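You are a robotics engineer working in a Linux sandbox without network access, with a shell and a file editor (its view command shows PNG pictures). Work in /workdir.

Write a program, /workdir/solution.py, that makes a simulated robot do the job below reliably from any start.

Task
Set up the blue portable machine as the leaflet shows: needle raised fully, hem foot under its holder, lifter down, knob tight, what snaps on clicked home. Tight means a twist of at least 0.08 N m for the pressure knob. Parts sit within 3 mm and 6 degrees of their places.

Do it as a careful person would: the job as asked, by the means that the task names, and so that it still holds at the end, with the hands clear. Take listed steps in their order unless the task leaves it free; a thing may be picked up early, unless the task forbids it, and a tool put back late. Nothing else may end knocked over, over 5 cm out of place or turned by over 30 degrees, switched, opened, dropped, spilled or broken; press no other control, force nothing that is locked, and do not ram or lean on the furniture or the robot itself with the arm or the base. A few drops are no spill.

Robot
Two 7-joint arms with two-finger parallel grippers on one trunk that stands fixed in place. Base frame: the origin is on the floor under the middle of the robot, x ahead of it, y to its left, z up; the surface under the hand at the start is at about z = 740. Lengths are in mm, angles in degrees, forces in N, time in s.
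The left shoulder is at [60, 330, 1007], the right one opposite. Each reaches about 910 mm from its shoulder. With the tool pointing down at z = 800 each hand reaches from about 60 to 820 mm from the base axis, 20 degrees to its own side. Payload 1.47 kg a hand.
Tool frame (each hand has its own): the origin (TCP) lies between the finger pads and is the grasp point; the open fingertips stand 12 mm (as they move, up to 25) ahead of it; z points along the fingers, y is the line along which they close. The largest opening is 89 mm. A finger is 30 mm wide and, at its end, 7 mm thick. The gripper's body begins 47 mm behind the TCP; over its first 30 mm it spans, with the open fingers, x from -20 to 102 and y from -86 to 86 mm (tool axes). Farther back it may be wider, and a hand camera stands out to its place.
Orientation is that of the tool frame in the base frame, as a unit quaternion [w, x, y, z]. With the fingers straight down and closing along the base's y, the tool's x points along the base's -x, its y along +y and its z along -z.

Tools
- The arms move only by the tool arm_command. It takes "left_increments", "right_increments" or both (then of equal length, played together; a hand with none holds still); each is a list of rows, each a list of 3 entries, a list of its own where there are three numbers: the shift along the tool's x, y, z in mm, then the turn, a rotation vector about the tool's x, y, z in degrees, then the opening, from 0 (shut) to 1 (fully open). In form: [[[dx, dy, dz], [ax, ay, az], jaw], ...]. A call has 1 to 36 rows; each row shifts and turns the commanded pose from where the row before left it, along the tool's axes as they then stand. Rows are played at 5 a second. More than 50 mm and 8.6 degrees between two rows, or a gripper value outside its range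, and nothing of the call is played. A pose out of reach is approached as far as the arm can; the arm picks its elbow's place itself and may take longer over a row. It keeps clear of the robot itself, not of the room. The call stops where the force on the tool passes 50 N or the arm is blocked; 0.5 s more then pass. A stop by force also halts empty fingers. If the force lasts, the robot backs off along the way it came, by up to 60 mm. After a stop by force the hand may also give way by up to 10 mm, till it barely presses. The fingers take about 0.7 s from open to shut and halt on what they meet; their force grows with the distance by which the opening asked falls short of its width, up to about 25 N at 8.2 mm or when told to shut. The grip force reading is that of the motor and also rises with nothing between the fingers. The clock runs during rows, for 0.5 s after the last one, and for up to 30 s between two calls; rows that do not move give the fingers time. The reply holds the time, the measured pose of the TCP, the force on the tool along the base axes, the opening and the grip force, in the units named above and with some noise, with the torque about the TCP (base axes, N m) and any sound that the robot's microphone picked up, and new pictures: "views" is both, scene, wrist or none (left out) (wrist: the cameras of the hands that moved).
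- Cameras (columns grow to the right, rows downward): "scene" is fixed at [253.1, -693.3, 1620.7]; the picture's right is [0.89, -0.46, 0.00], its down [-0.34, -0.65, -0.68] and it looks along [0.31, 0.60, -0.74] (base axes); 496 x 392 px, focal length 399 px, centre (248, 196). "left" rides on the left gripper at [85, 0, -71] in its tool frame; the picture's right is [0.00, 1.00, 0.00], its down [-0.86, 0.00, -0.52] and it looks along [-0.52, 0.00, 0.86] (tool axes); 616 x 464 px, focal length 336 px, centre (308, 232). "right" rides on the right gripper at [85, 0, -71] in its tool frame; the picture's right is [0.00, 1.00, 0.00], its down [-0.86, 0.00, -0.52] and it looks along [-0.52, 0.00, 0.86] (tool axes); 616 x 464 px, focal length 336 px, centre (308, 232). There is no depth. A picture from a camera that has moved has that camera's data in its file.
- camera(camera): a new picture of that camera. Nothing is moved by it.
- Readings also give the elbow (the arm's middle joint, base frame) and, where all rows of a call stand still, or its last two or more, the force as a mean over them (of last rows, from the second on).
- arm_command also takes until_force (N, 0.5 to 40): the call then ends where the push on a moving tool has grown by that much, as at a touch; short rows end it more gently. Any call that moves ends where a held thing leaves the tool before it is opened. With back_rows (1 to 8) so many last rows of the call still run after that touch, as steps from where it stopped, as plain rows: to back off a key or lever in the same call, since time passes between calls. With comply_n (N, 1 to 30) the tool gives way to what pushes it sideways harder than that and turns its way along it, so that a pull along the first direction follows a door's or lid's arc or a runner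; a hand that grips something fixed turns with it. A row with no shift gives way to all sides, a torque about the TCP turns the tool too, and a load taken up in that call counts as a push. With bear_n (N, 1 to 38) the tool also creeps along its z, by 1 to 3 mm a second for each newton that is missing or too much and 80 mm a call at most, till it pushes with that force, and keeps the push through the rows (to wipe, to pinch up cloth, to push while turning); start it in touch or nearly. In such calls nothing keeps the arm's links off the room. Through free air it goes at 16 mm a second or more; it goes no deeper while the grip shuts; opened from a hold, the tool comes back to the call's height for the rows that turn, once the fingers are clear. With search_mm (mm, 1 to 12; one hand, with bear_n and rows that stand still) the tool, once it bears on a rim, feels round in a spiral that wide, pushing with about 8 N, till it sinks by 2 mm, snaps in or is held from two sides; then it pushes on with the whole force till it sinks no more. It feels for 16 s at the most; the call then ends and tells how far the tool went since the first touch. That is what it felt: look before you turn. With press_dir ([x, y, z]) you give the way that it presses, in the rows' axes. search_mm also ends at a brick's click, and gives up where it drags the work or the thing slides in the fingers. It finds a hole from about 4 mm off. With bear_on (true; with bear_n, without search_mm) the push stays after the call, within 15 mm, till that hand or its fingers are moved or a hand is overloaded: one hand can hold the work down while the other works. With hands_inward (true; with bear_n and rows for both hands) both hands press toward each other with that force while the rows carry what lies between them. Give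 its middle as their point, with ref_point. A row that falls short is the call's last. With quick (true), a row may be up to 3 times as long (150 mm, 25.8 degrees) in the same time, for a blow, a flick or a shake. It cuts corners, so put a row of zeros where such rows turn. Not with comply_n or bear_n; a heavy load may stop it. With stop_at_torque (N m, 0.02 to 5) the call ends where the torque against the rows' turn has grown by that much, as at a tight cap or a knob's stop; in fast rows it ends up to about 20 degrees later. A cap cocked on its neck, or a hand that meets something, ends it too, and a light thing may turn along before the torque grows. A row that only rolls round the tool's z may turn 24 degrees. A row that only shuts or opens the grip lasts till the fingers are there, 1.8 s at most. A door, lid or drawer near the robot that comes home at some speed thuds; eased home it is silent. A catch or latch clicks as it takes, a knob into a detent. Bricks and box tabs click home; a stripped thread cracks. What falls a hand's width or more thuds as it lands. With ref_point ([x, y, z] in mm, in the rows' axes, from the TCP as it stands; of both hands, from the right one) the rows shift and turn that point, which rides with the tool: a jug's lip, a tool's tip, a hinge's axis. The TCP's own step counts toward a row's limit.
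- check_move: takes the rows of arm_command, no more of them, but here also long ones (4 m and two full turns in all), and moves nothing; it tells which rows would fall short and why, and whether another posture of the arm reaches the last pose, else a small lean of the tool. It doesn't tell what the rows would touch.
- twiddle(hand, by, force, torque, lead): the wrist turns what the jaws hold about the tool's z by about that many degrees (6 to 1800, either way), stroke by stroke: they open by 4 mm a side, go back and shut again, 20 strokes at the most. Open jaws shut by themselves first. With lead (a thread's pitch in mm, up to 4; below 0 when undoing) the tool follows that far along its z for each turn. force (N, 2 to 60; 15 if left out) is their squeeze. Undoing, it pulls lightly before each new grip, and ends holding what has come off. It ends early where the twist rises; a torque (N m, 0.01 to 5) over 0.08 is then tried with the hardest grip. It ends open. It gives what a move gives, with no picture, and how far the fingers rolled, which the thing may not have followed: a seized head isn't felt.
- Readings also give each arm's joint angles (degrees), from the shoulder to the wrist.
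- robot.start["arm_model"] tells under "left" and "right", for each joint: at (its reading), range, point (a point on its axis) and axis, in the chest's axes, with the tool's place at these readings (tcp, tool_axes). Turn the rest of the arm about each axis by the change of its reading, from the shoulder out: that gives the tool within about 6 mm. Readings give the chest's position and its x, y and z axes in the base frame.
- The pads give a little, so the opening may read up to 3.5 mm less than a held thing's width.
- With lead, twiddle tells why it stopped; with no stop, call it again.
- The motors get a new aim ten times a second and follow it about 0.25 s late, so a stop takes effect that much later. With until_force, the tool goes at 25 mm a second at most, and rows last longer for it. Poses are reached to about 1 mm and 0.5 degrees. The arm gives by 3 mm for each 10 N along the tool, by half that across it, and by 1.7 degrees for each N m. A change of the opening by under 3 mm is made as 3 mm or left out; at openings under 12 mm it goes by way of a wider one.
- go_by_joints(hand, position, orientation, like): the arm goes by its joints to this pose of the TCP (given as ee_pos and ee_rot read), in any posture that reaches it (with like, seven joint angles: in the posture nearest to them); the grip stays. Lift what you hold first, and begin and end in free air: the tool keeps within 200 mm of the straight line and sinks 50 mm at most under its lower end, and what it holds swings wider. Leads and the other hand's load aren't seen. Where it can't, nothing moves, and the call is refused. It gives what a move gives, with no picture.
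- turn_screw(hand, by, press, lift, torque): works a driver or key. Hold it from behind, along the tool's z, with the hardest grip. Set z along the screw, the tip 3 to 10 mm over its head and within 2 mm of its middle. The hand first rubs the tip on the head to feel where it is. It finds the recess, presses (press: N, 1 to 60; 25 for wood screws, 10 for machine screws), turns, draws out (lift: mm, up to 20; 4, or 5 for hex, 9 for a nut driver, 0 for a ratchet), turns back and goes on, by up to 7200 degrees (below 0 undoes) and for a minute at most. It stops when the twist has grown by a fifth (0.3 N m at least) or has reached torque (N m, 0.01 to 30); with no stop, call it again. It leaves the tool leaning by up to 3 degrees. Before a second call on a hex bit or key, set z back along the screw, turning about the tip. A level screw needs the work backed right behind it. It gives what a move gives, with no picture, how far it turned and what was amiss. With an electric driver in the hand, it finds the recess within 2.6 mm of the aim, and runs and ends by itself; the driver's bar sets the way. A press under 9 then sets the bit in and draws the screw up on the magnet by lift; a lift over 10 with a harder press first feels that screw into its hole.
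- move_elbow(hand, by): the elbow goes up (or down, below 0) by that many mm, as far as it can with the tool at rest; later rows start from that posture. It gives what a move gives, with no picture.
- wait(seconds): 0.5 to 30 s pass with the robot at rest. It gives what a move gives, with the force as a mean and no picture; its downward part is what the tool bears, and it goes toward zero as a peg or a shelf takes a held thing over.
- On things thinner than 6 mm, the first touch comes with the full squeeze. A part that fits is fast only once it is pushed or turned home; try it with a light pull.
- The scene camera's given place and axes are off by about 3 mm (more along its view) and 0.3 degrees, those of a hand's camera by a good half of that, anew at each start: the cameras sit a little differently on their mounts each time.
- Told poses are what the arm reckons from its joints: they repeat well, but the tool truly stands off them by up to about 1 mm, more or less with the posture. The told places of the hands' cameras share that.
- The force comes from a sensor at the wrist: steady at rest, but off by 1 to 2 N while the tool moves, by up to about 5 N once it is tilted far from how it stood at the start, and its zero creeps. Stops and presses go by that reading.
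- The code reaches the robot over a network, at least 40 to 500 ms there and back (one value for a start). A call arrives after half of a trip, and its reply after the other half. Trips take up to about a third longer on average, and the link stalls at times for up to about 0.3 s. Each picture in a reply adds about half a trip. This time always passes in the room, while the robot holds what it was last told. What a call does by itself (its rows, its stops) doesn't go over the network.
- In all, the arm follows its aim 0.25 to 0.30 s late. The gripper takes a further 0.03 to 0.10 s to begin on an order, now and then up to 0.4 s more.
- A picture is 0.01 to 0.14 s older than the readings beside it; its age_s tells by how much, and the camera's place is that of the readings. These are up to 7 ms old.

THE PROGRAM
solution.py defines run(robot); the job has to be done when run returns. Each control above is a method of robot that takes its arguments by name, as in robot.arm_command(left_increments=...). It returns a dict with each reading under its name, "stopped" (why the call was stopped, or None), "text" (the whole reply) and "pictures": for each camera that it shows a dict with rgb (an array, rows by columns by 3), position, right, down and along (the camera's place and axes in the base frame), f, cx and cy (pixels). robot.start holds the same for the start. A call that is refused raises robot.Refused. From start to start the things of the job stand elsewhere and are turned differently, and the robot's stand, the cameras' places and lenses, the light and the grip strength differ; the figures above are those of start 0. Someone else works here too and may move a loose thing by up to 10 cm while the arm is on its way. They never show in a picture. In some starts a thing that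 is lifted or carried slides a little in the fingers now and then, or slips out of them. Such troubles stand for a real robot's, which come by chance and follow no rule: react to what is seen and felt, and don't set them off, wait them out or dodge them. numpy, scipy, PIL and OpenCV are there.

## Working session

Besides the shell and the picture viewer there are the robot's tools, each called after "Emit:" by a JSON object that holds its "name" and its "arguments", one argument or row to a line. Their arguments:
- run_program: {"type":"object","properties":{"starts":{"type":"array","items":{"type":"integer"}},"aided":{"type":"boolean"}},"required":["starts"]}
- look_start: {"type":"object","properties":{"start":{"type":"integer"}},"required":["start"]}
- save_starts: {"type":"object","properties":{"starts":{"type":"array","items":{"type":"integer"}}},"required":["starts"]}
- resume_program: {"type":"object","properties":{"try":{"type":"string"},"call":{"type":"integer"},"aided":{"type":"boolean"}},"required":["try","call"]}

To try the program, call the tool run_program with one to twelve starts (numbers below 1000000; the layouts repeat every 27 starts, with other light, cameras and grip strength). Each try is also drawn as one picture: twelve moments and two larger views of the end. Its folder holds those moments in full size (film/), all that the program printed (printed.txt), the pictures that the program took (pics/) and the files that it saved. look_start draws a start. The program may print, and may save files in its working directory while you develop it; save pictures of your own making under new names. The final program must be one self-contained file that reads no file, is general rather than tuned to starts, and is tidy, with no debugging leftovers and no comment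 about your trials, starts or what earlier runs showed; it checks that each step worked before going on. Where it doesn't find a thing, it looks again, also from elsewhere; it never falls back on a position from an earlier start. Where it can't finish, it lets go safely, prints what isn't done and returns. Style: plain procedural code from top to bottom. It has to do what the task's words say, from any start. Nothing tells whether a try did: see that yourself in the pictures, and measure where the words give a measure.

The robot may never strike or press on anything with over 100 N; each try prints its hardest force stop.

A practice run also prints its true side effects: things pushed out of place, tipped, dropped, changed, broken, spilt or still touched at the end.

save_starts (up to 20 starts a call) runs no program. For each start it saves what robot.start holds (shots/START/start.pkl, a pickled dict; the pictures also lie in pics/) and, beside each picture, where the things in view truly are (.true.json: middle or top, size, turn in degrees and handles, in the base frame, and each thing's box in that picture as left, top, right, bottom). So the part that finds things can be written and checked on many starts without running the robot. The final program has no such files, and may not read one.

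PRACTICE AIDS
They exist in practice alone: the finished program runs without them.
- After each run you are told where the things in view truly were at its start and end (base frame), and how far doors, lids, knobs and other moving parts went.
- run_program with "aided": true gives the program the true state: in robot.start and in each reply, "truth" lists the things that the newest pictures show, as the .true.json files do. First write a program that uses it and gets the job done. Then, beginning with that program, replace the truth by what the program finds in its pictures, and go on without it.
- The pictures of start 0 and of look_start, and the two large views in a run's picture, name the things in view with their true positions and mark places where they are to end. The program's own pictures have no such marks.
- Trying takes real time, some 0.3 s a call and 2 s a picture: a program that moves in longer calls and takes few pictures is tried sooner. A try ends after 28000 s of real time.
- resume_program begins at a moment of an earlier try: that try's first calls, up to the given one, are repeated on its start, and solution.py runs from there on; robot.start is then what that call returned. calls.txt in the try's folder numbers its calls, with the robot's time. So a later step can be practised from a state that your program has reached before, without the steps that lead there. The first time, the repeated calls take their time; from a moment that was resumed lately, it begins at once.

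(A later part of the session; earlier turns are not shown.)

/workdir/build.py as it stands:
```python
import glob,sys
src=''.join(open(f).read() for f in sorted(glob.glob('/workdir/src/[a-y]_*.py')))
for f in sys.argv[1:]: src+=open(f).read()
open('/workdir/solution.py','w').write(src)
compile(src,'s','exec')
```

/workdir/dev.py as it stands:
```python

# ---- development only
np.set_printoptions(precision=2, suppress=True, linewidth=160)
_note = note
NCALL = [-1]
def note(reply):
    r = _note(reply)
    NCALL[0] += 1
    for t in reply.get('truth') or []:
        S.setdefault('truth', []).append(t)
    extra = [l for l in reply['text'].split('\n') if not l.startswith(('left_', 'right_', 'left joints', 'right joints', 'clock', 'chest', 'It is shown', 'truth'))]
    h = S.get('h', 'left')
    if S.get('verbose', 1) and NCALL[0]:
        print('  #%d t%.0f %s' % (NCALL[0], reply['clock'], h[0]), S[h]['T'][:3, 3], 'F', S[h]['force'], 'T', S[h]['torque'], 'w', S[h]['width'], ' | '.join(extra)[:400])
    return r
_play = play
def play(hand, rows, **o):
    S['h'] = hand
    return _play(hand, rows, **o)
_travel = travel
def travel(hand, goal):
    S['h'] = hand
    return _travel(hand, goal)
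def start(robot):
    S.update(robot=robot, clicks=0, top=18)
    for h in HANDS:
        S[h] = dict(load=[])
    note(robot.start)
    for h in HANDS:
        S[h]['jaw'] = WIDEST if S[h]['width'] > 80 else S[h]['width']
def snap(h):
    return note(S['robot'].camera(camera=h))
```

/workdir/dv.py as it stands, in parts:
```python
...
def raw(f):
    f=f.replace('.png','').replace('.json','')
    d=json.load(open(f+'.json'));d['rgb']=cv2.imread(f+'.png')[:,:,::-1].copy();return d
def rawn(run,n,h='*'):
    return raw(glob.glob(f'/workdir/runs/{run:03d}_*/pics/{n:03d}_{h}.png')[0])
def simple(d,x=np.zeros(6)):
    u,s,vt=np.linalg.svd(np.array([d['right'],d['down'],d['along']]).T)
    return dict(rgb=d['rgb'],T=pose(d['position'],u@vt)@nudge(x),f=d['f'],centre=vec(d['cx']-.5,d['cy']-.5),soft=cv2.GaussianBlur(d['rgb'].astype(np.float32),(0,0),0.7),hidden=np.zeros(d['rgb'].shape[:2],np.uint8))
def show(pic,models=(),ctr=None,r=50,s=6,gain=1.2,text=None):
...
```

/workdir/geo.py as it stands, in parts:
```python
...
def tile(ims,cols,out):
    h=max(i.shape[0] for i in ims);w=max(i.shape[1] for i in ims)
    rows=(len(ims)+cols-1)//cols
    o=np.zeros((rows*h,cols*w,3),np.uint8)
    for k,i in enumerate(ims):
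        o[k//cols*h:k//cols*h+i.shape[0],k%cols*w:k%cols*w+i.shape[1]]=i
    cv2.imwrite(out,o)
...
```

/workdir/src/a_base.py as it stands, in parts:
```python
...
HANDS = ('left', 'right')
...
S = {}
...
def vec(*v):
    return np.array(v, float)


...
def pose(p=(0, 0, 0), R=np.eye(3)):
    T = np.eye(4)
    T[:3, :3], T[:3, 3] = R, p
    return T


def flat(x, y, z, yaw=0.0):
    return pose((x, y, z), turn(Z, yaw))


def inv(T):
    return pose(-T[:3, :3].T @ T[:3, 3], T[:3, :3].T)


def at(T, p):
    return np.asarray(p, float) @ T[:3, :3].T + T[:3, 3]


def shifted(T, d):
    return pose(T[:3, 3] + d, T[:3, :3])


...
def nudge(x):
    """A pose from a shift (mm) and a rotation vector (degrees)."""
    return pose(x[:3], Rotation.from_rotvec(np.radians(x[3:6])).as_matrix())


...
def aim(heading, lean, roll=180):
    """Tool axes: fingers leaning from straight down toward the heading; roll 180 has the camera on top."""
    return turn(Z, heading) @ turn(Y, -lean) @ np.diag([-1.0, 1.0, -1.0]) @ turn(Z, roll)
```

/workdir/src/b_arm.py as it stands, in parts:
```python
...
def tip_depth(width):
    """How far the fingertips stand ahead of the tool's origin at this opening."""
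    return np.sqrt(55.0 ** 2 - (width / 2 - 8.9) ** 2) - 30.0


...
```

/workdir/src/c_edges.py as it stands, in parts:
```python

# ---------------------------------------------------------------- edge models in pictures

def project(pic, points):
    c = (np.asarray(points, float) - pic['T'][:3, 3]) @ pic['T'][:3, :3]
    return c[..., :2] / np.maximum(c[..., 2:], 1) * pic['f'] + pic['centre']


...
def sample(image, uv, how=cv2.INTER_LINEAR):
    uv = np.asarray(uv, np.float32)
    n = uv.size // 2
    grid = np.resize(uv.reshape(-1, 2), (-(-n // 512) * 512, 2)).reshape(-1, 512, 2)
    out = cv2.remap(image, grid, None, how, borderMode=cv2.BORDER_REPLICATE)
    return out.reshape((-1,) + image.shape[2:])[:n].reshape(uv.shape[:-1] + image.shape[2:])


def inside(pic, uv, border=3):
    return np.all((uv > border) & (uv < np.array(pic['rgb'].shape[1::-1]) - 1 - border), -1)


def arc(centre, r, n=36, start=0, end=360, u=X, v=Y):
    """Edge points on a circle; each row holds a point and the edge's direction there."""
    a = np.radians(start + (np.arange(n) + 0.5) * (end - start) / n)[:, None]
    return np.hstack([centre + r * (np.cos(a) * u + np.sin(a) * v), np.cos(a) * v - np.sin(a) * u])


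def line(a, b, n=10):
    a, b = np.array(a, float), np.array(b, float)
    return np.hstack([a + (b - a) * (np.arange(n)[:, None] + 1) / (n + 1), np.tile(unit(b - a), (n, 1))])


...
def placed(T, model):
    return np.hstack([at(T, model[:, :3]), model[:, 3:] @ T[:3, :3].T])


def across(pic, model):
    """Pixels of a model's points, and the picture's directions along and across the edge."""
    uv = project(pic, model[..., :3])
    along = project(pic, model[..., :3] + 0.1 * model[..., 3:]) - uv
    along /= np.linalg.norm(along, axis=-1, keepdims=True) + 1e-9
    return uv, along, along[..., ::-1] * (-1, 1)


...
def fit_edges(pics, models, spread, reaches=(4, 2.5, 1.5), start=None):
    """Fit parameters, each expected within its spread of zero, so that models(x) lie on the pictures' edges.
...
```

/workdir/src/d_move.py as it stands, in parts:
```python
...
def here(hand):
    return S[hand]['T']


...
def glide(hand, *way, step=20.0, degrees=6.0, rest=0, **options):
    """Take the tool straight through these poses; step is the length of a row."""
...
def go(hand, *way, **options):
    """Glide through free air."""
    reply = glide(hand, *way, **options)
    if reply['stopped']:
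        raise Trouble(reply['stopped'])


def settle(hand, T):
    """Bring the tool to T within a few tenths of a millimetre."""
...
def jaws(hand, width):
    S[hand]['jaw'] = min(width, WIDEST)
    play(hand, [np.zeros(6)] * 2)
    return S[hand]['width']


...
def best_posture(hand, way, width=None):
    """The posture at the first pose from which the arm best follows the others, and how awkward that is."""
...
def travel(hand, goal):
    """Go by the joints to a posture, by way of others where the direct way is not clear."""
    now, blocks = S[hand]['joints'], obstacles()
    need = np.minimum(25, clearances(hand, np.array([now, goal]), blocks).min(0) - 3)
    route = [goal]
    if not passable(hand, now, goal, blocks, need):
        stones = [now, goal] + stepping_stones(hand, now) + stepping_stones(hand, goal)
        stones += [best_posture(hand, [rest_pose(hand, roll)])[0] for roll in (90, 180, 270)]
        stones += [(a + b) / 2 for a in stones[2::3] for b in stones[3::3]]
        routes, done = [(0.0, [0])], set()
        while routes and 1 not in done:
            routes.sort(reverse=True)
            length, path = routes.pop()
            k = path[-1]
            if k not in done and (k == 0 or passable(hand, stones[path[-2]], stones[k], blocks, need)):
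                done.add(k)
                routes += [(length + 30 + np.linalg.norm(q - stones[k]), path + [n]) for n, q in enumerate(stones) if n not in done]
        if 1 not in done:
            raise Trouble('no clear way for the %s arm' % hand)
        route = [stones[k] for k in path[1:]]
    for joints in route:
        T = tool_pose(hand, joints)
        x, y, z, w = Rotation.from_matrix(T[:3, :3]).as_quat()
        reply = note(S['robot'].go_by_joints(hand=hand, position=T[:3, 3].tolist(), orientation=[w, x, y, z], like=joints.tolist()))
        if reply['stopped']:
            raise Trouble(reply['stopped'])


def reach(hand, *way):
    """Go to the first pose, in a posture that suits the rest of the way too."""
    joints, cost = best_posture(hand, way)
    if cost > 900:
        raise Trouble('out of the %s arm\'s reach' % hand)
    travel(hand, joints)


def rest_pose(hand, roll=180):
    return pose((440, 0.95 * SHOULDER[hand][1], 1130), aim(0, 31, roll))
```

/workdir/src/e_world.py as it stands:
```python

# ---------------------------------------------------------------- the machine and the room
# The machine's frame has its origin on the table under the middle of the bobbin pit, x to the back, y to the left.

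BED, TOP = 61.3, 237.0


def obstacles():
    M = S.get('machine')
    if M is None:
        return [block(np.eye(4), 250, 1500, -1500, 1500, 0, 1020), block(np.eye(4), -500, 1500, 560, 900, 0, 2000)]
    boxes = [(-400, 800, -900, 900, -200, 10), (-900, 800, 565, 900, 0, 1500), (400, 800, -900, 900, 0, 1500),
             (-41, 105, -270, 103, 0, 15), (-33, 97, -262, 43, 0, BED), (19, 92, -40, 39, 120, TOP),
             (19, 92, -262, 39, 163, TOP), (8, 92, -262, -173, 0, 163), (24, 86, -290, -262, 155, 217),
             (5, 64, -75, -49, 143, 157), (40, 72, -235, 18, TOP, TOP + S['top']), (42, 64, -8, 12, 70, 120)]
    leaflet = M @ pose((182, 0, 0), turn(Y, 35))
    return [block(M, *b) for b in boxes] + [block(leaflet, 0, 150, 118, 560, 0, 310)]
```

```bash
cd /workdir; cat > src/f_camera.py <<'E'

# ---------------------------------------------------------------- the hand cameras

MOUNT = pose((85, 0, -70.8), np.array([[0, 1, 0], [-0.856, 0, -0.517], [-0.517, 0, 0.856]]).T)
OPEN_FINGERS = np.vstack([line(np.multiply(a, (1, s, 1)), np.multiply(b, (1, s, 1)), n) for s in (1, -1) for a, b, n in (
    ((-11.2, 44.35, 10.95), (11.2, 44.35, 10.95), 14), ((-14.15, 44.35, 7), (-14.15, 44.35, -22), 20),
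    ((14.72, 52.28, 8.8), (14.72, 52.28, -1.2), 8), ((14.12, 46.85, 12.16), (14.12, 51.78, 12.16), 8),
    ((14.72, 53.2, -8), (14.72, 53.2, -23), 10))])


def develop(raw, mount, width):
    """A picture with its camera's true pose, the tool's pose and a mask of the fingers."""
    axes = Rotation.from_matrix(np.array([raw['right'], raw['down'], raw['along']]).T).as_matrix()
    told = pose(raw['position'], axes)
    rgb = np.ascontiguousarray(raw['rgb'][..., :3], np.uint8)
    pic = dict(rgb=rgb, soft=cv2.GaussianBlur(rgb.astype(np.float32), (0, 0), 0.7), f=raw['f'],
               centre=vec(raw['cx'], raw['cy']) - 0.5, T=told @ nudge(mount), tool=told @ inv(MOUNT),
               hidden=np.zeros(rgb.shape[:2], np.uint8))
    w, tip = width / 2, tip_depth(width)
    for side in (1, -1):
        for y0, y1, z0, z1 in ((w, w + 8, tip - 40, tip), (w + 2, w + 11, tip - 40, tip - 14), (w - 2, w + 60, tip - 62, tip - 38)):
            corners = [(x, side * y, z) for x in (-15.5, 15.5) for y in (y0, y1) for z in (z0, z1)]
            cv2.fillConvexPoly(pic['hidden'], cv2.convexHull(project(pic, at(pic['tool'], corners)).round().astype(np.int32)), 1)
    pic['hidden'] = cv2.dilate(pic['hidden'], np.ones((5, 5), np.uint8))
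    return pic


def look(hand):
    reply = play(hand, [np.zeros(6)], views='none')
    reply = note(S['robot'].camera(camera=hand))
    return develop(reply['pictures'][hand], S[hand]['mount'], S[hand]['width'])


def edge_support(pic, models, blur=1.0):
    """For each of many placed models, how much of it lies on edges of the picture (0 to 1)."""
    image = np.log(cv2.GaussianBlur(pic['soft'], (0, 0), blur) + 20)
    uv, along, normal = across(pic, models)
    cross = np.linalg.norm(sample(image, uv + blur * normal) - sample(image, uv - blur * normal), axis=-1)
    length = np.linalg.norm(sample(image, uv + blur * along) - sample(image, uv - blur * along), axis=-1)
    return np.mean(np.tanh(np.maximum(cross - length, 0) / 0.2) * inside(pic, uv), -1)


def mount_error(pic):
    """How the camera truly sits on the hand, from the outline of the open fingers; None if they are not clear."""
    pic = dict(pic, T=MOUNT, hidden=0 * pic['hidden'])

    def fingers(x):
        return placed(MOUNT @ inv(MOUNT @ nudge(x)), OPEN_FINGERS)

    grid = [vec(a, b, c, 0, 0, 0) for a in range(-4, 5) for b in range(-4, 5) for c in range(-6, 7, 2)]
    first = grid[np.argmax(edge_support(pic, np.array([fingers(x) for x in grid]), 1.5))]
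    x, share = fit_edges([pic], lambda x: [fingers(x)], [2, 2, 3, 0.17, 0.17, 0.17], start=first)
    return x if share > 0.85 else None

E
cat > src/g_parts.py <<'E'

# ---------------------------------------------------------------- the round parts
# rims: (radius, height) of the edges that show; body: (radius, from, to) of the drums that make up the part;
# hold: the width gripped, the height of the fingers' lowest corner on the part, and the tool's lean.

ROUND = {
    'case': dict(rims=[(16.5, 13), (11.5, 13)], body=[(16.5, 0, 13)], hold=(33, 7.5, 52)),
    'bobbin': dict(rims=[(10.4, 11.5), (3.1, 11.5)], body=[(10.4, 0, 11.5)], hold=(20.8, 1.2, 35)),
    'knob': dict(rims=[(11, 16), (13, 14)], body=[(13, 0, 14)], hold=(26, 3, 27)),
    'post': dict(rims=[(8, 13), (3, 74.5)], body=[(8, 10, 13), (3, 0, 75)], hold=(6, 14, 42)),
    'felt': dict(rims=[(15, 5), (3.6, 5)], body=[(15, 0, 5)], hold=(29, -4, 40)),
    'reel': dict(rims=[(15, 42), (4, 42)], body=[(15, 0, 42)], hold=(30, 14, 40)),
    'cap': dict(rims=[(15.5, 3), (7, 14), (3, 14)], body=[(15.5, 0, 3), (7, 0, 14)], hold=(14, 4, 40)),
}


def rims(shape, T, pic):
    """The rim points of a round thing at pose T that the camera can see."""
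    model = np.vstack([arc(vec(0, 0, z), r, int(12 + 2.4 * r)) for r, z in shape['rims']])
    p = model[:, :3]
    sight = at(inv(T), pic['T'][:3, 3]) - p
    seen = np.ones(len(p), bool)
    for r, low, high in shape['body']:
        for z in np.linspace(low, high, 12):
            s = (z - p[:, 2]) / sight[:, 2]
            seen &= (s < 1e-3) | (np.linalg.norm(p[:, :2] + s[:, None] * sight[:, :2], axis=1) > r + 0.2)
    return model[seen]


def fit_round(pics, shape, p, spread=(3, 3, 1), reaches=(4, 2.5, 1.5)):
    """The foot point of an upright round thing near p, and how well it fits."""
    models = [rims(shape, pose(p), pic) for pic in pics]
    x, share = fit_edges(pics, lambda x: [placed(pose(p + x), m) for m in models], spread, reaches)
    return p + x, share


def grip_on(width, height, lean, back=0.5):
    """The tool's pose on an upright part: the fingers' lowest corner just short of its axis, at that height."""
    R = aim(0, lean)
    return pose(vec(-back, 0, height) - R @ vec(-15, 0, tip_depth(width)), R)

E
sed -i 's/^BED, TOP = 61.3/BED, TOP = 62.0/' src/e_world.py
cat >> dev.py <<'E'
def calibrate(h):
    S[h]['mount'] = np.zeros(6)
    S[h]['mount'] = mount_error(look(h))
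    print('mount', h, S[h]['mount'].tolist())
E
cat > x1.py <<'E'
def best_heading(h, p, G):
    return min(range(-60, 61, 15), key=lambda a: best_posture(h, [flat(*p, a) @ G])[1] + 0.2 * abs(a))
def pick(h, kind, p, hold=None):
    sh = ROUND[kind]; w, z, lean = hold or sh['hold']; G = grip_on(w, z, lean); p = vec(*p)
    a = best_heading(h, p, G)
    T = flat(*p, a) @ G
    jaws(h, 89)
    up = sh['body'][-1][2] - z + 20
    reach(h, shifted(T, (up + 10) * Z + T[:3, 1] * 40), T)
    a1 = look(h)
    go(h, shifted(T, up * Z))
    a2 = look(h)
    q, share = fit_round([a1, a2], sh, p, (3, 3, 3))
    print(kind, p, q, share, 'heading', a)
    T = flat(*q, a) @ G
    jaws(h, w + 14)
    go(h, shifted(T, 6 * Z)); go(h, T, step=3, rest=1); settle(h, T)
    jaws(h, 0)
    G = inv(flat(*q, a)) @ here(h)
    go(h, shifted(here(h), 25 * Z), step=5); go(h, shifted(here(h), 40 * Z))
    look(h)
    return G, w
def place(h, G, w, p, target, tp, entry, depth, force, heading=0, hover=12):
    """p: seat; entry: height above the seat at which it first meets the target"""
    p = vec(*p)
    T = flat(*p, heading) @ G
    side = shifted(T, (entry + hover) * Z + T[:3, 1] * 38)
    reach(h, shifted(side, 25 * Z - 15 * X), T)
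    go(h, side)
    a1 = look(h)
    q, share = fit_round([a1], target, vec(*tp), (3, 3, 0.3), (8, 4, 2.5, 1.5))
    print('target', tp, q, share)
    T = shifted(T, q - tp)
    go(h, shifted(T, (entry + hover) * Z)); look(h)
    go(h, shifted(T, (entry + 2) * Z), rest=1); settle(h, shifted(T, (entry + 2) * Z))
    print('seat', T[:3, 3])
    glide(h, shifted(T, -depth * Z), step=3, until_force=4)
    n = S['clicks']
    for k in range(12):
        if S[h]['force'][2] > force or S['clicks'] > n or not force: break
        glide(h, shifted(here(h), -1.5 * Z), rest=2)
    if force: glide(h, shifted(here(h), 0.3 * S[h]['force'][2] * Z), rest=2)
    jaws(h, w + 6)
    go(h, shifted(here(h), (entry + 15) * Z - 0 * X), step=8)
    jaws(h, 89)
    look(h)
RING = dict(rims=[(20.9, 0), (17, 0)], body=[])
SOCKET = dict(rims=[(9, 0), (3.6, 0)], body=[])
WINDER = dict(rims=[(8, 0)], body=[(3, 0, 12)])
def run(robot):
    start(robot)
    for h in HANDS:
        reach(h, rest_pose(h)); calibrate(h)
    S['machine'] = flat(643, 36, 740)
    h = 'left'
    G, w = pick(h, 'case', (637, 330, 744))
    place(h, G, w, (643, 36.2, 778), RING, (643, 36.2, 784), 25, 1, 0, hover=5)
    G, w = pick(h, 'bobbin', (652, 260, 744), (20.8, 6.5, 52))
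    place(h, G, w, (643, 36.2, 786), RING, (643, 36.2, 784), 17, 0, 0, hover=5)
    G, w = pick(h, 'bobbin', (596, 239, 744))
    place(h, G, w, (693.8, -183.4, 978.5), WINDER, (693.8, -183.4, 978.5), 15, 3, 22, -35)
    reach(h, rest_pose(h))
    h = 'right'
    G, w = pick(h, 'post', (730, -330, 747))
    place(h, G, w, (699.5, -81.2, 977), SOCKET, (699.5, -81.2, 987), 10, 3, 22, 15)
    S['top'] = 80
    G, w = pick(h, 'felt', (559, -401, 752))
    place(h, G, w, (699.5, -81.2, 990), dict(rims=[(8, 0)], body=[(3, 0, 62)]), (699.5, -81.2, 990), 62, 3, 0, 15)
    G, w = pick(h, 'reel', (675, -353, 744))
    place(h, G, w, (699.5, -81.2, 995), ROUND['felt'], (699.5, -81.2, 990), 57, 3, 0, 15)
    G, w = pick(h, 'cap', (616, -377, 744))
    place(h, G, w, (699.5, -81.2, 1037), ROUND['reel'], (699.5, -81.2, 995), 15, 3, 22, 15)
    print('\n' * 2000)
E
python3 build.py dev.py x1.py
```

```text
(no output)
```

Emit:
{"name": "run_program", "arguments": {
  "starts": [0]
}}

```text
start 0: the program crashed; ended at 5 s after 3 calls; force stops 0; side effects: none; picture: runs/008_start0/film.png
truly, at the start (base frame, mm): bobbin case middle [637.0, 330.0, 750.0], turned -69.0 degrees; wound bobbin middle [652.0, 260.0, 750.0], turned -69.0 degrees; bed extension middle [412.0, -81.0, 765.0], turned 164.0 degrees; rolled hem foot middle [566.0, 304.0, 758.0], turned -69.0 degrees; spool felt middle [559.0, -401.0, 754.0], turned -67.0 degrees; cotton reel middle [675.0, -353.0, 765.0], turned -67.0 degrees; spool felt middle [584.0, -461.0, 754.0], turned -67.0 degrees; cotton reel middle [700.0, -413.0, 765.0], turned -67.0 degrees; hook cover middle [853.0, 69.0, 746.0], turned -155.0 degrees; unwound bobbin middle [596.0, 239.0, 750.0], turned -69.0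 degrees; pressure knob middle [707.0, 263.0, 752.0], turned -69.0 degrees; spool post middle [730.0, -330.0, 784.0], turned -67.0 degrees; spool cap middle [616.0, -377.0, 751.0], turned -67.0 degrees; spool post middle [749.0, -376.0, 784.0], turned -67.0 degrees; spool cap middle [641.0, -437.0, 751.0], turned -67.0 degrees; balance wheel middle [698.0, -239.0, 926.0], turned to -0.0 degrees (shut 0.0, open 200.0)
truly, at the end (base frame, mm): bobbin case middle [637.0, 330.0, 750.0], turned -69.0 degrees; wound bobbin middle [652.0, 260.0, 750.0], turned -69.0 degrees; bed extension middle [412.0, -81.0, 765.0], turned 164.0 degrees; rolled hem foot middle [566.0, 304.0, 758.0], turned -69.0 degrees; spool felt middle [559.0, -401.0, 754.0], turned -67.0 degrees; cotton reel middle [675.0, -353.0, 765.0], turned -67.0 degrees; spool felt middle [584.0, -461.0, 754.0], turned -67.0 degrees; cotton reel middle [700.0, -413.0, 765.0], turned -67.0 degrees; hook cover middle [853.0, 69.0, 746.0], turned -155.0 degrees; unwound bobbin middle [596.0, 239.0, 750.0], turned -69.0 degrees; pressure knob middle [707.0, 263.0, 752.0], turned -69.0 degrees; spool post middle [730.0, -330.0, 784.0], turned -67.0 degrees; spool cap middle [616.0, -377.0, 751.0], turned -67.0 degrees; spool post middle [749.0, -376.0, 784.0], turned -67.0 degrees; spool cap middle [641.0, -437.0, 751.0], turned -67.0 degrees; balance wheel middle [698.0, -239.0, 926.0], turned to -0.0 degrees (shut 0.0, open 200.0)
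truly, parts that move: balance wheel turns from 0 (shut) to 200 (open) degrees: -0 at the start, -0 to -0 on the way, -0 at the end
  #1 t4 l [ 440.1  313.7 1129.8] F [-0.1  0.2  0. ] T [-0.01 -0.02 -0.01] w 88.7 
  #2 t5 l [ 440.2  313.6 1130.3] F [-0.1 -0.1  0. ] T [ 0.01 -0.01  0.01] w 88.7 
Traceback (most recent call last):
  File "solution.py", line 671, in run
    reach(h, rest_pose(h)); calibrate(h)
                            ~~~~~~~~~^^^
  File "solution.py", line 617, in calibrate
    S[h]['mount'] = mount_error(look(h))
                                ~~~~^^^
  File "solution.py", line 517, in look
    reply = note(S['robot'].camera(camera=hand))
  File "solution.py", line 596, in note
    print('  #%d t%.0f %s' % (NCALL[0], reply['clock'], h[0]), S[h]['T'][:3, 3], 'F', S[h]['force'], 'T', S[h]['torque'], 'w', S[h]['width'], ' | '.join(extra)[:400])
                                        ~~~~~^^^^^^^^^
KeyError: 'clock'
```

```bash
cd /workdir; python3 - <<'E'
import re
s=open('src/f_camera.py').read()
s=s.replace("""    reply = play(hand, [np.zeros(6)], views='none')
    reply = note(S['robot'].camera(camera=hand))
    return develop(reply['pictures'][hand], S[hand]['mount'], S[hand]['width'])""","""    play(hand, [np.zeros(6)])
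    return develop(S['robot'].camera(camera=hand)['pictures'][hand], S[hand]['mount'], S[hand]['width'])""")
open('src/f_camera.py','w').write(s)
s=open('dev.py').read()
s=s.replace("""def snap(h):
    return note(S['robot'].camera(camera=h))
""","""_look = look
def look(h):
    p = _look(h); NCALL[0] += 1
    p['n'] = NCALL[0]
    print('  #%d picture %s w %.1f' % (NCALL[0], h, S[h]['width']))
    return p
""")
open('dev.py','w').write(s)
E
python3 build.py dev.py x1.py
```

```text
(no output)
```

Emit:
{"name": "run_program", "arguments": {
  "starts": [0]
}}

```text
start 0: the program ran to its end; ended at 370 s after 299 calls; force stops 0; side effects: none; picture: runs/009_start0/film.png
truly, at the start (base frame, mm): bobbin case middle [637.0, 330.0, 750.0], turned -69.0 degrees; wound bobbin middle [652.0, 260.0, 750.0], turned -69.0 degrees; bed extension middle [412.0, -81.0, 765.0], turned 164.0 degrees; rolled hem foot middle [566.0, 304.0, 758.0], turned -69.0 degrees; spool felt middle [559.0, -401.0, 754.0], turned -67.0 degrees; cotton reel middle [675.0, -353.0, 765.0], turned -67.0 degrees; spool felt middle [584.0, -461.0, 754.0], turned -67.0 degrees; cotton reel middle [700.0, -413.0, 765.0], turned -67.0 degrees; hook cover middle [853.0, 69.0, 746.0], turned -155.0 degrees; unwound bobbin middle [596.0, 239.0, 750.0], turned -69.0 degrees; pressure knob middle [707.0, 263.0, 752.0], turned -69.0 degrees; spool post middle [730.0, -330.0, 784.0], turned -67.0 degrees; spool cap middle [616.0, -377.0, 751.0], turned -67.0 degrees; spool post middle [749.0, -376.0, 784.0], turned -67.0 degrees; spool cap middle [641.0, -437.0, 751.0], turned -67.0 degrees; balance wheel middle [698.0, -239.0, 926.0], turned to -0.0 degrees (shut 0.0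, open 200.0)
truly, at the end (base frame, mm): bobbin case middle [643.0, 36.0, 785.0], turned -71.0 degrees; wound bobbin middle [642.0, 37.0, 788.0], turned -72.0 degrees; bed extension middle [412.0, -81.0, 765.0], turned 164.0 degrees; spool felt middle [700.0, -83.0, 994.0], turned -68.0 degrees; cotton reel middle [700.0, -82.0, 1018.0], turned -53.0 degrees; spool felt middle [584.0, -461.0, 754.0], turned -67.0 degrees; cotton reel middle [700.0, -413.0, 765.0], turned -67.0 degrees; hook cover middle [853.0, 69.0, 746.0], turned -155.0 degrees; unwound bobbin middle [693.0, -185.0, 987.0], turned -107.0 degrees; pressure knob middle [707.0, 265.0, 752.0], turned -70.0 degrees; spool post middle [699.0, -82.0, 1016.0], turned -52.0 degrees; spool cap middle [699.0, -82.0, 1048.0], turned -52.0 degrees; spool post middle [749.0, -376.0, 784.0], turned -67.0 degrees; spool cap middle [641.0, -437.0, 751.0], turned -67.0 degrees; foot lifter middle [661.0, -26.0, 890.0], turned to 0.3 degrees (shut 0.0, open 50.0); balance wheel middle [698.0, -239.0, 926.0], turned to 9.7 degrees (shut 0.0, open 200.0)
truly, parts that move: balance wheel turns from 0 (shut) to 200 (open) degrees: -0 at the start, -0 to 10.3 on the way, 9.7 at the end; foot lifter turns from 0 (shut) to 50 (open) degrees: 0.1 at the start, 0.1 to 0.3 on the way, 0.3 at the end
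.4 -3.2  6.3] T [-0.07 -0.01  0.  ] w 14.3 
  #294 t364 r [ 693.9  -83.2 1074.1] F [-3.1 -3.   4.7] T [-0.07  0.02  0.  ] w 14.3 
  #295 t366 r [ 694.4  -83.2 1074.2] F [-0.4 -0.3  0.2] T [ 0.04 -0.02  0.01] w 19.5 
  #296 t367 r [ 693.9  -81.8 1099. ] F [ 0.  -0.4  0. ] T [0.05 0.   0.03] w 19.5 
  #297 t369 r [ 693.9  -81.6 1099.1] F [-0.3 -0.1  0.2] T [ 0.02 -0.01  0.  ] w 88.7 
  #298 t370 r [ 693.9  -81.6 1099.1] F [-0.3 -0.1  0.2] T [ 0.01 -0.02  0.  ] w 88.7 
  #299 picture right w 88.7
```

```bash
cd /workdir; python3 - <<'E'
import re
L=[l.rstrip() for l in open('runs/009_start0/printed.txt') if l.strip()]
for l in L:
    m=re.match(r'\s+#(\d+) t\d+ \w (\[.*?\]) F \[(.*?)\] T \[.*?\] w (\S+)(.*)',l)
    if m:
        F=[float(v) for v in m.group(3).split()]
        if max(map(abs,F))>1.3 or m.group(5).strip(): print(m.group(1),m.group(2),F,m.group(4),m.group(5)[:150])
    elif 'picture' in l: print(l.split()[0],'w'+l.split()[-1],end='; ')
    else: print('\n'+l)
E
```

```text
#3 w88.7; 
mount left [1.8001027309412938, 0.036219451797255886, -0.174373806657596, -0.024872259621513806, 0.08263009004405958, -0.034718026507111296]
#6 w88.7; 
mount right [2.2493712398419636, -0.803099071538563, -2.967336758379009, 0.016066265446481397, 0.10023437100883799, 0.1072276279450388]
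#10 w88.7; #13 w88.7; 
case [637. 330. 744.] [637.03 329.38 741.93] 0.6222222222222222 heading 0
#24 w31.3; #29 w31.3; 
target (643, 36.2, 784) [642.95  34.62 784.01] 0.8
#32 w31.3; 
seat [632.22  34.65 811.88]
37 [632.2  34.4 813. ] [0.1, 0.0, 0.8] 31.3  stopped in row 10 (left hand): the force on the tool changed by as much as was asked; the commanded pose now lies on the row's line, as far along as 
#42 w88.7; #47 w88.7; #50 w88.7; 
bobbin [652. 260. 744.] [652.16 260.64 742.35] 0.990909090909091 heading 0
#61 w19.5; #66 w19.5; 
target (643, 36.2, 784) [642.87  36.41 783.99] 0.6052631578947368
#69 w19.5; 
seat [632.41  36.77 819.45]
#79 w88.3; #84 w88.3; #87 w88.3; 
bobbin [596. 239. 744.] [595.74 239.49 742.73] 0.9181818181818182 heading 0
#98 w19.5; #103 w19.5; 
target (693.8, -183.4, 978.5) [ 692.83 -184.83  978.5 ] 1.0
#106 w19.5; 
seat [ 690.25 -183.74 1008.67]
108 [ 690.6 -183.1 1010.9] [0.9, 0.7, -0.3] 19.5  stopped in row 7 (left hand): the force on the tool changed by as much as was asked; the commanded pose now lies on the row's line, as far along as t
109 [ 690.6 -183.1 1012. ] [0.9, 2.3, 1.0] 19.5 
110 [ 690.7 -183.2 1010.3] [1.6, 2.1, 1.5] 19.5 
111 [ 690.6 -183.2 1010.3] [1.2, 2.4, 2.7] 19.5 
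112 [ 690.6 -183.1 1010.3] [1.1, 2.5, 3.4] 19.5 
113 [ 690.6 -183.1 1010.3] [0.9, 2.8, 4.9] 19.5 
114 [ 690.6 -183.1 1010.2] [0.6, 3.0, 5.7] 19.5 
115 [ 690.5 -183.1 1010.2] [0.1, 3.3, 7.3] 19.5 
116 [ 690.5 -183.  1010.2] [-0.2, 3.5, 8.0] 19.5 
117 [ 690.5 -183.  1010.1] [-0.6, 4.0, 9.7] 19.5 
118 [ 690.5 -183.  1010.1] [-0.7, 4.1, 10.4] 19.5 
119 [ 690.5 -183.  1010. ] [-1.1, 4.4, 12.0] 19.5 
120 [ 690.5 -182.9 1010. ] [-1.3, 4.6, 12.8] 19.5 
121 [ 690.6 -183.  1010.1] [-0.3, 3.7, 9.7] 19.5 
#126 w88.7; #132 w88.7; 133 [ 724.4 -336.9  871.9] [-1.8, -7.7, 1.3] 88.3 
134 [ 724.5 -336.6  871.8] [-1.2, -8.1, 0.9] 88.3 
#135 w88.3; 
post [ 730. -330.  747.] [ 730.41 -329.28  746.73] 1.0 heading 0
#145 w5.3; #150 w5.3; 
target (699.5, -81.2, 987) [699.46 -82.04 986.95] 0.6226415094339622
#153 w5.3; 
seat [ 693.97  -83.63 1019.42]
158 [ 694.3  -83.9 1022.6] [-0.5, -0.1, 0.7] 5.3  stopped in row 5 (right hand): the force on the tool changed by as much as was asked; the commanded pose now lies on the row's line, as far along as 
159 [ 694.4  -83.8 1022.5] [-0.7, -0.2, 2.8] 5.3 
160 [ 694.4  -83.8 1022.5] [-1.0, -0.3, 3.8] 5.3 
161 [ 694.4  -83.8 1022.5] [-1.4, -0.7, 4.8] 5.3 
162 [ 694.3  -83.8 1022.4] [-2.1, -1.0, 6.7] 5.3 
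163 [ 694.3  -83.8 1022.4] [-2.3, -1.1, 7.7] 5.3 
164 [ 694.2  -83.8 1022.4] [-2.9, -1.3, 9.7] 5.3 
165 [ 694.2  -83.9 1022.3] [-3.2, -1.3, 10.7] 5.3 
166 [ 694.1  -83.9 1022.3] [-4.0, -1.7, 12.7] 5.3 
167 [ 694.1  -83.9 1022.2] [-4.1, -2.0, 13.6] 5.3 
168 [ 694.   -83.9 1022.2] [-4.9, -2.4, 15.4] 5.3 
169 [ 694.   -83.9 1022.1] [-5.3, -2.5, 16.3] 5.3 
170 [ 693.5  -83.9 1021.2] [-5.6, -3.1, 17.4] 5.3  heard: snap
171 [ 693.7  -83.9 1021.3] [-3.0, -1.7, 12.7] 5.3 
#176 w88.7; #182 w88.7; #185 w88.7; 
felt [ 559. -401.  752.] [ 559.54 -400.16  749.88] 0.8455882352941176 heading 0
#196 w29.1; #201 w29.1; 
target (699.5, -81.2, 990) [699.5 -81.2 990. ] 0.0
#204 w28.5; 
seat [ 694.91  -82.78 1014.72]
209 [ 694.3  -83.3 1035. ] [0.7, -0.3, -0.8] 28.5  stopped in row 17 (right hand): the force on the tool changed by as much as was asked; the commanded pose now lies on the row's line, as far along as
#214 w88.3; #219 w88.3; #222 w88.3; 
reel [ 675. -353.  744.] [ 675.08 -352.46  744.13] 0.7753623188405797 heading 0
#233 w29.1; #238 w29.1; 
target (699.5, -81.2, 990) [700.33 -81.75 990.  ] 0.25
#241 w29.1; 
seat [ 695.31  -83.03 1037.16]
244 [ 695.3  -83.2 1039.5] [-0.6, -0.4, 0.5] 29.1  stopped in row 21 (right hand): the force on the tool changed by as much as was asked; the commanded pose now lies on the row's line, as far along as
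#249 w88.7; #254 w88.7; #257 w88.7; 
cap [ 616. -377.  744.] [ 616.8  -376.87  745.58] 0.7708333333333334 heading 0
#268 w14.3; #273 w14.3; 
target (699.5, -81.2, 995) [700.22 -81.01 995.01] 0.8478260869565217
#276 w14.3; 280 [ 694.6  -81.9 1086.3] [-1.1, -1.6, 1.7] 14.3 

seat [ 694.34  -82.3  1068.93]
281 [ 694.1  -82.7 1085.1] [-1.2, -1.5, 0.8] 14.3  stopped in row 4 (right hand): the force on the tool changed by as much as was asked; the commanded pose now lies on the row's line, as far along as 
282 [ 694.3  -82.2 1085.9] [-0.9, -2.0, 2.8] 14.3 
283 [ 694.4  -82.1 1085.8] [-1.6, -2.4, 4.3] 14.3 
284 [ 694.4  -82.3 1085.6] [-1.9, -2.7, 5.9] 14.3 
285 [ 694.3  -82.8 1085. ] [-1.9, -2.5, 6.6] 14.3 
286 [ 693.9  -81.1 1078. ] [-0.3, -0.4, -0.1] 14.3  heard: pop
288 [ 693.9  -83.4 1075. ] [-2.0, -2.1, 0.0] 14.3 
289 [ 694.1  -83.2 1074.3] [-2.7, -2.5, 1.2] 14.3 
290 [ 693.8  -83.2 1074.2] [-1.6, -2.7, 1.8] 14.3 
291 [ 694.   -83.2 1074.1] [-3.3, -3.0, 3.7] 14.3 
292 [ 694.   -83.2 1074.1] [-3.7, -3.0, 4.6] 14.3 
293 [ 693.8  -83.2 1074. ] [-2.4, -3.2, 6.3] 14.3 
294 [ 693.9  -83.2 1074.1] [-3.1, -3.0, 4.7] 14.3 
#299 w88.7; 
```

```bash
cd /workdir; cat > mm.py <<'E'
"""python3 mm.py run cols n... : central crops of a run's pictures"""
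from dv import *
run=int(sys.argv[1]);cols=int(sys.argv[2]);ims=[]
full=os.environ.get('FULL')
for n in sys.argv[3:]:
    p=simple(rawn(run,int(n)))
    ims.append(show(p,r=None,s=float(full),text=n,gain=1.1) if full else show(p,ctr=(308,float(os.environ.get('V',290))),r=int(os.environ.get('R',115)),s=float(os.environ.get('S',1.7)),text=n,gain=1.1))
tile(ims,cols,'tmp/m.png')
E
python3 mm.py 9 5 13 29 32 42 66 69 79 103 106 126 135 150 153 176 201 214 238 249 273 299
```

```text
Traceback (most recent call last):
  File "/workdir/mm.py", line 6, in <module>
    p=simple(rawn(run,int(n)))
             ~~~~^^^^^^^^^^^^
  File "/workdir/dv.py", line 13, in rawn
    return raw(glob.glob(f'/workdir/runs/{run:03d}_*/pics/{n:03d}_{h}.png')[0])
               ~~~~~~~~~~~~~~~~~~~~~~~~~~~~~~~~~~~~~~~~~~~~~~~~~~~~~~~~~~~~^^^
IndexError: list index out of range
```

View /workdir/tmp/m.png

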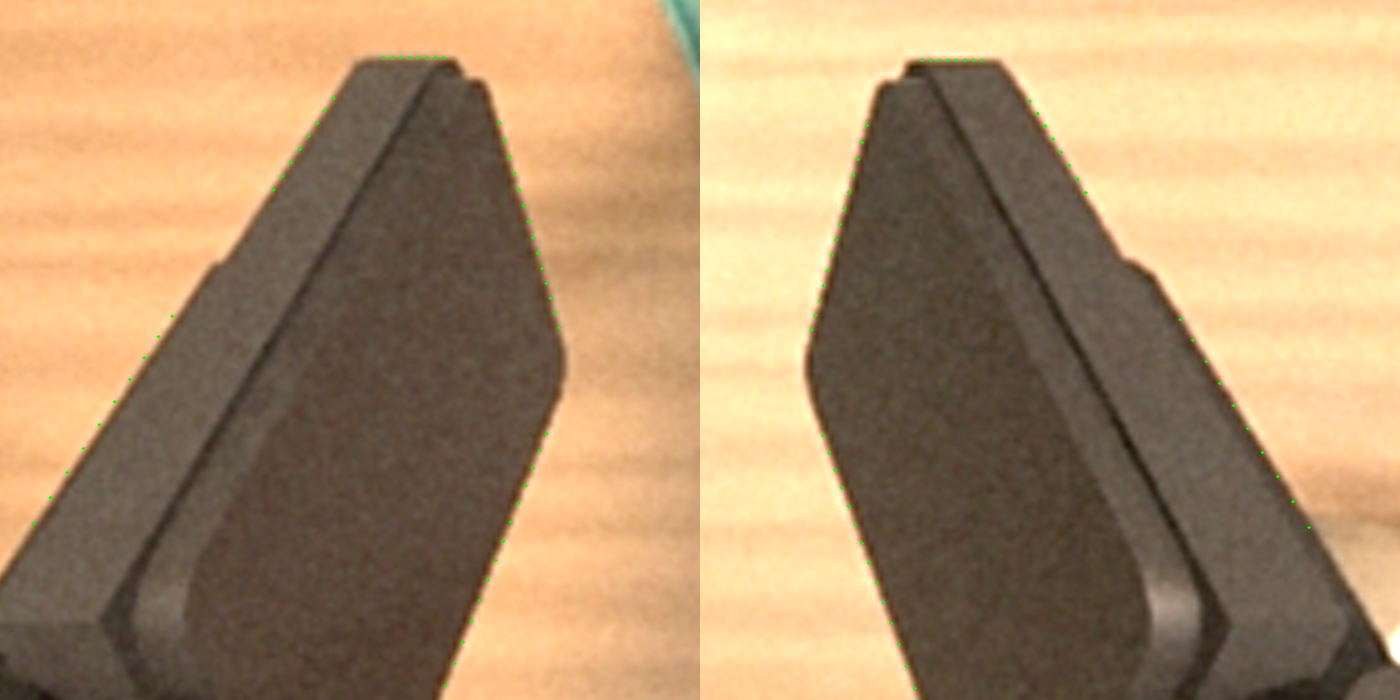

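```bash
cd /workdir; ls runs/009_start0/ runs/009_start0/pics | grep -v json | tr '\n' ' '
```

```text
runs/009_start0/: calls.txt film film.png pics printed.txt solution.py  runs/009_start0/pics: 000_left.png 000_right.png 000_scene.png 003_left.png 007_right.png 012_left.png 015_left.png 029_left.png 035_left.png 038_left.png 051_left.png 057_left.png 060_left.png 073_left.png 079_left.png 083_left.png 095_left.png 101_left.png 104_left.png 117_left.png 123_left.png 127_left.png 150_left.png 157_right.png 160_right.png 171_right.png 177_right.png 180_right.png 206_right.png 212_right.png 216_right.png 228_right.png 233_right.png 236_right.png 247_right.png 253_right.png 256_right.png 268_right.png 273_right.png 276_right.png 285_right.png 291_right.png 294_right.png 306_right.png 311_right.png 314_right.png 339_right.png 
```

```bash
cd /workdir; cat >> dv.py <<'E'
def picfiles(run): return sorted([f for f in glob.glob(f'/workdir/runs/{run:03d}_*/pics/*.png') if not os.path.basename(f).startswith('000_')],key=lambda f:int(os.path.basename(f).split('_')[0]))
def printed(run): return open(glob.glob(f'/workdir/runs/{run:03d}_*/printed.txt')[0]).read()
def mounts(run):
    import re
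    return {h:np.array(eval(v)) for h,v in re.findall(r'mount (\w+) (\[.*\])',printed(run))}
def pic(run,k):
    """k-th picture of a run, developed as the program would"""
    import re
    f=picfiles(run)[k];h='left' if 'left' in os.path.basename(f) else 'right'
    w=[float(v) for v in re.findall(r'picture \w+ w (\S+)',printed(run))]
    p=develop(raw(f),mounts(run).get(h,np.zeros(6)),w[k] if k<len(w) else 88.7);p['hand']=h;p['width']=w[k] if k<len(w) else 88.7
    return p
E
sed -i 's/p=simple(rawn(run,int(n)))/p=pic(run,int(n))/' mm.py
python3 - <<'E'
s=open('/workdir/dev.py').read()
s=s.replace("""    p['n'] = NCALL[0]
    print('  #%d picture %s w %.1f' % (NCALL[0], h, S[h]['width']))""","""    S['npic'] = p['n'] = S.get('npic', -1) + 1
    print('  #%d P%d picture %s w %.1f' % (NCALL[0], p['n'], h, S[h]['width']))""")
open('/workdir/dev.py','w').write(s)
E
python3 mm.py 9 5 3 5 6 7 11 12 13 17 18 19 21 23 24 25 29 31 35 37 41 43; tail -3 runs/009_start0/calls.txt
```

```text
297 369.0 s arm_command
298 369.9 s arm_command
299 370.1 s camera
```

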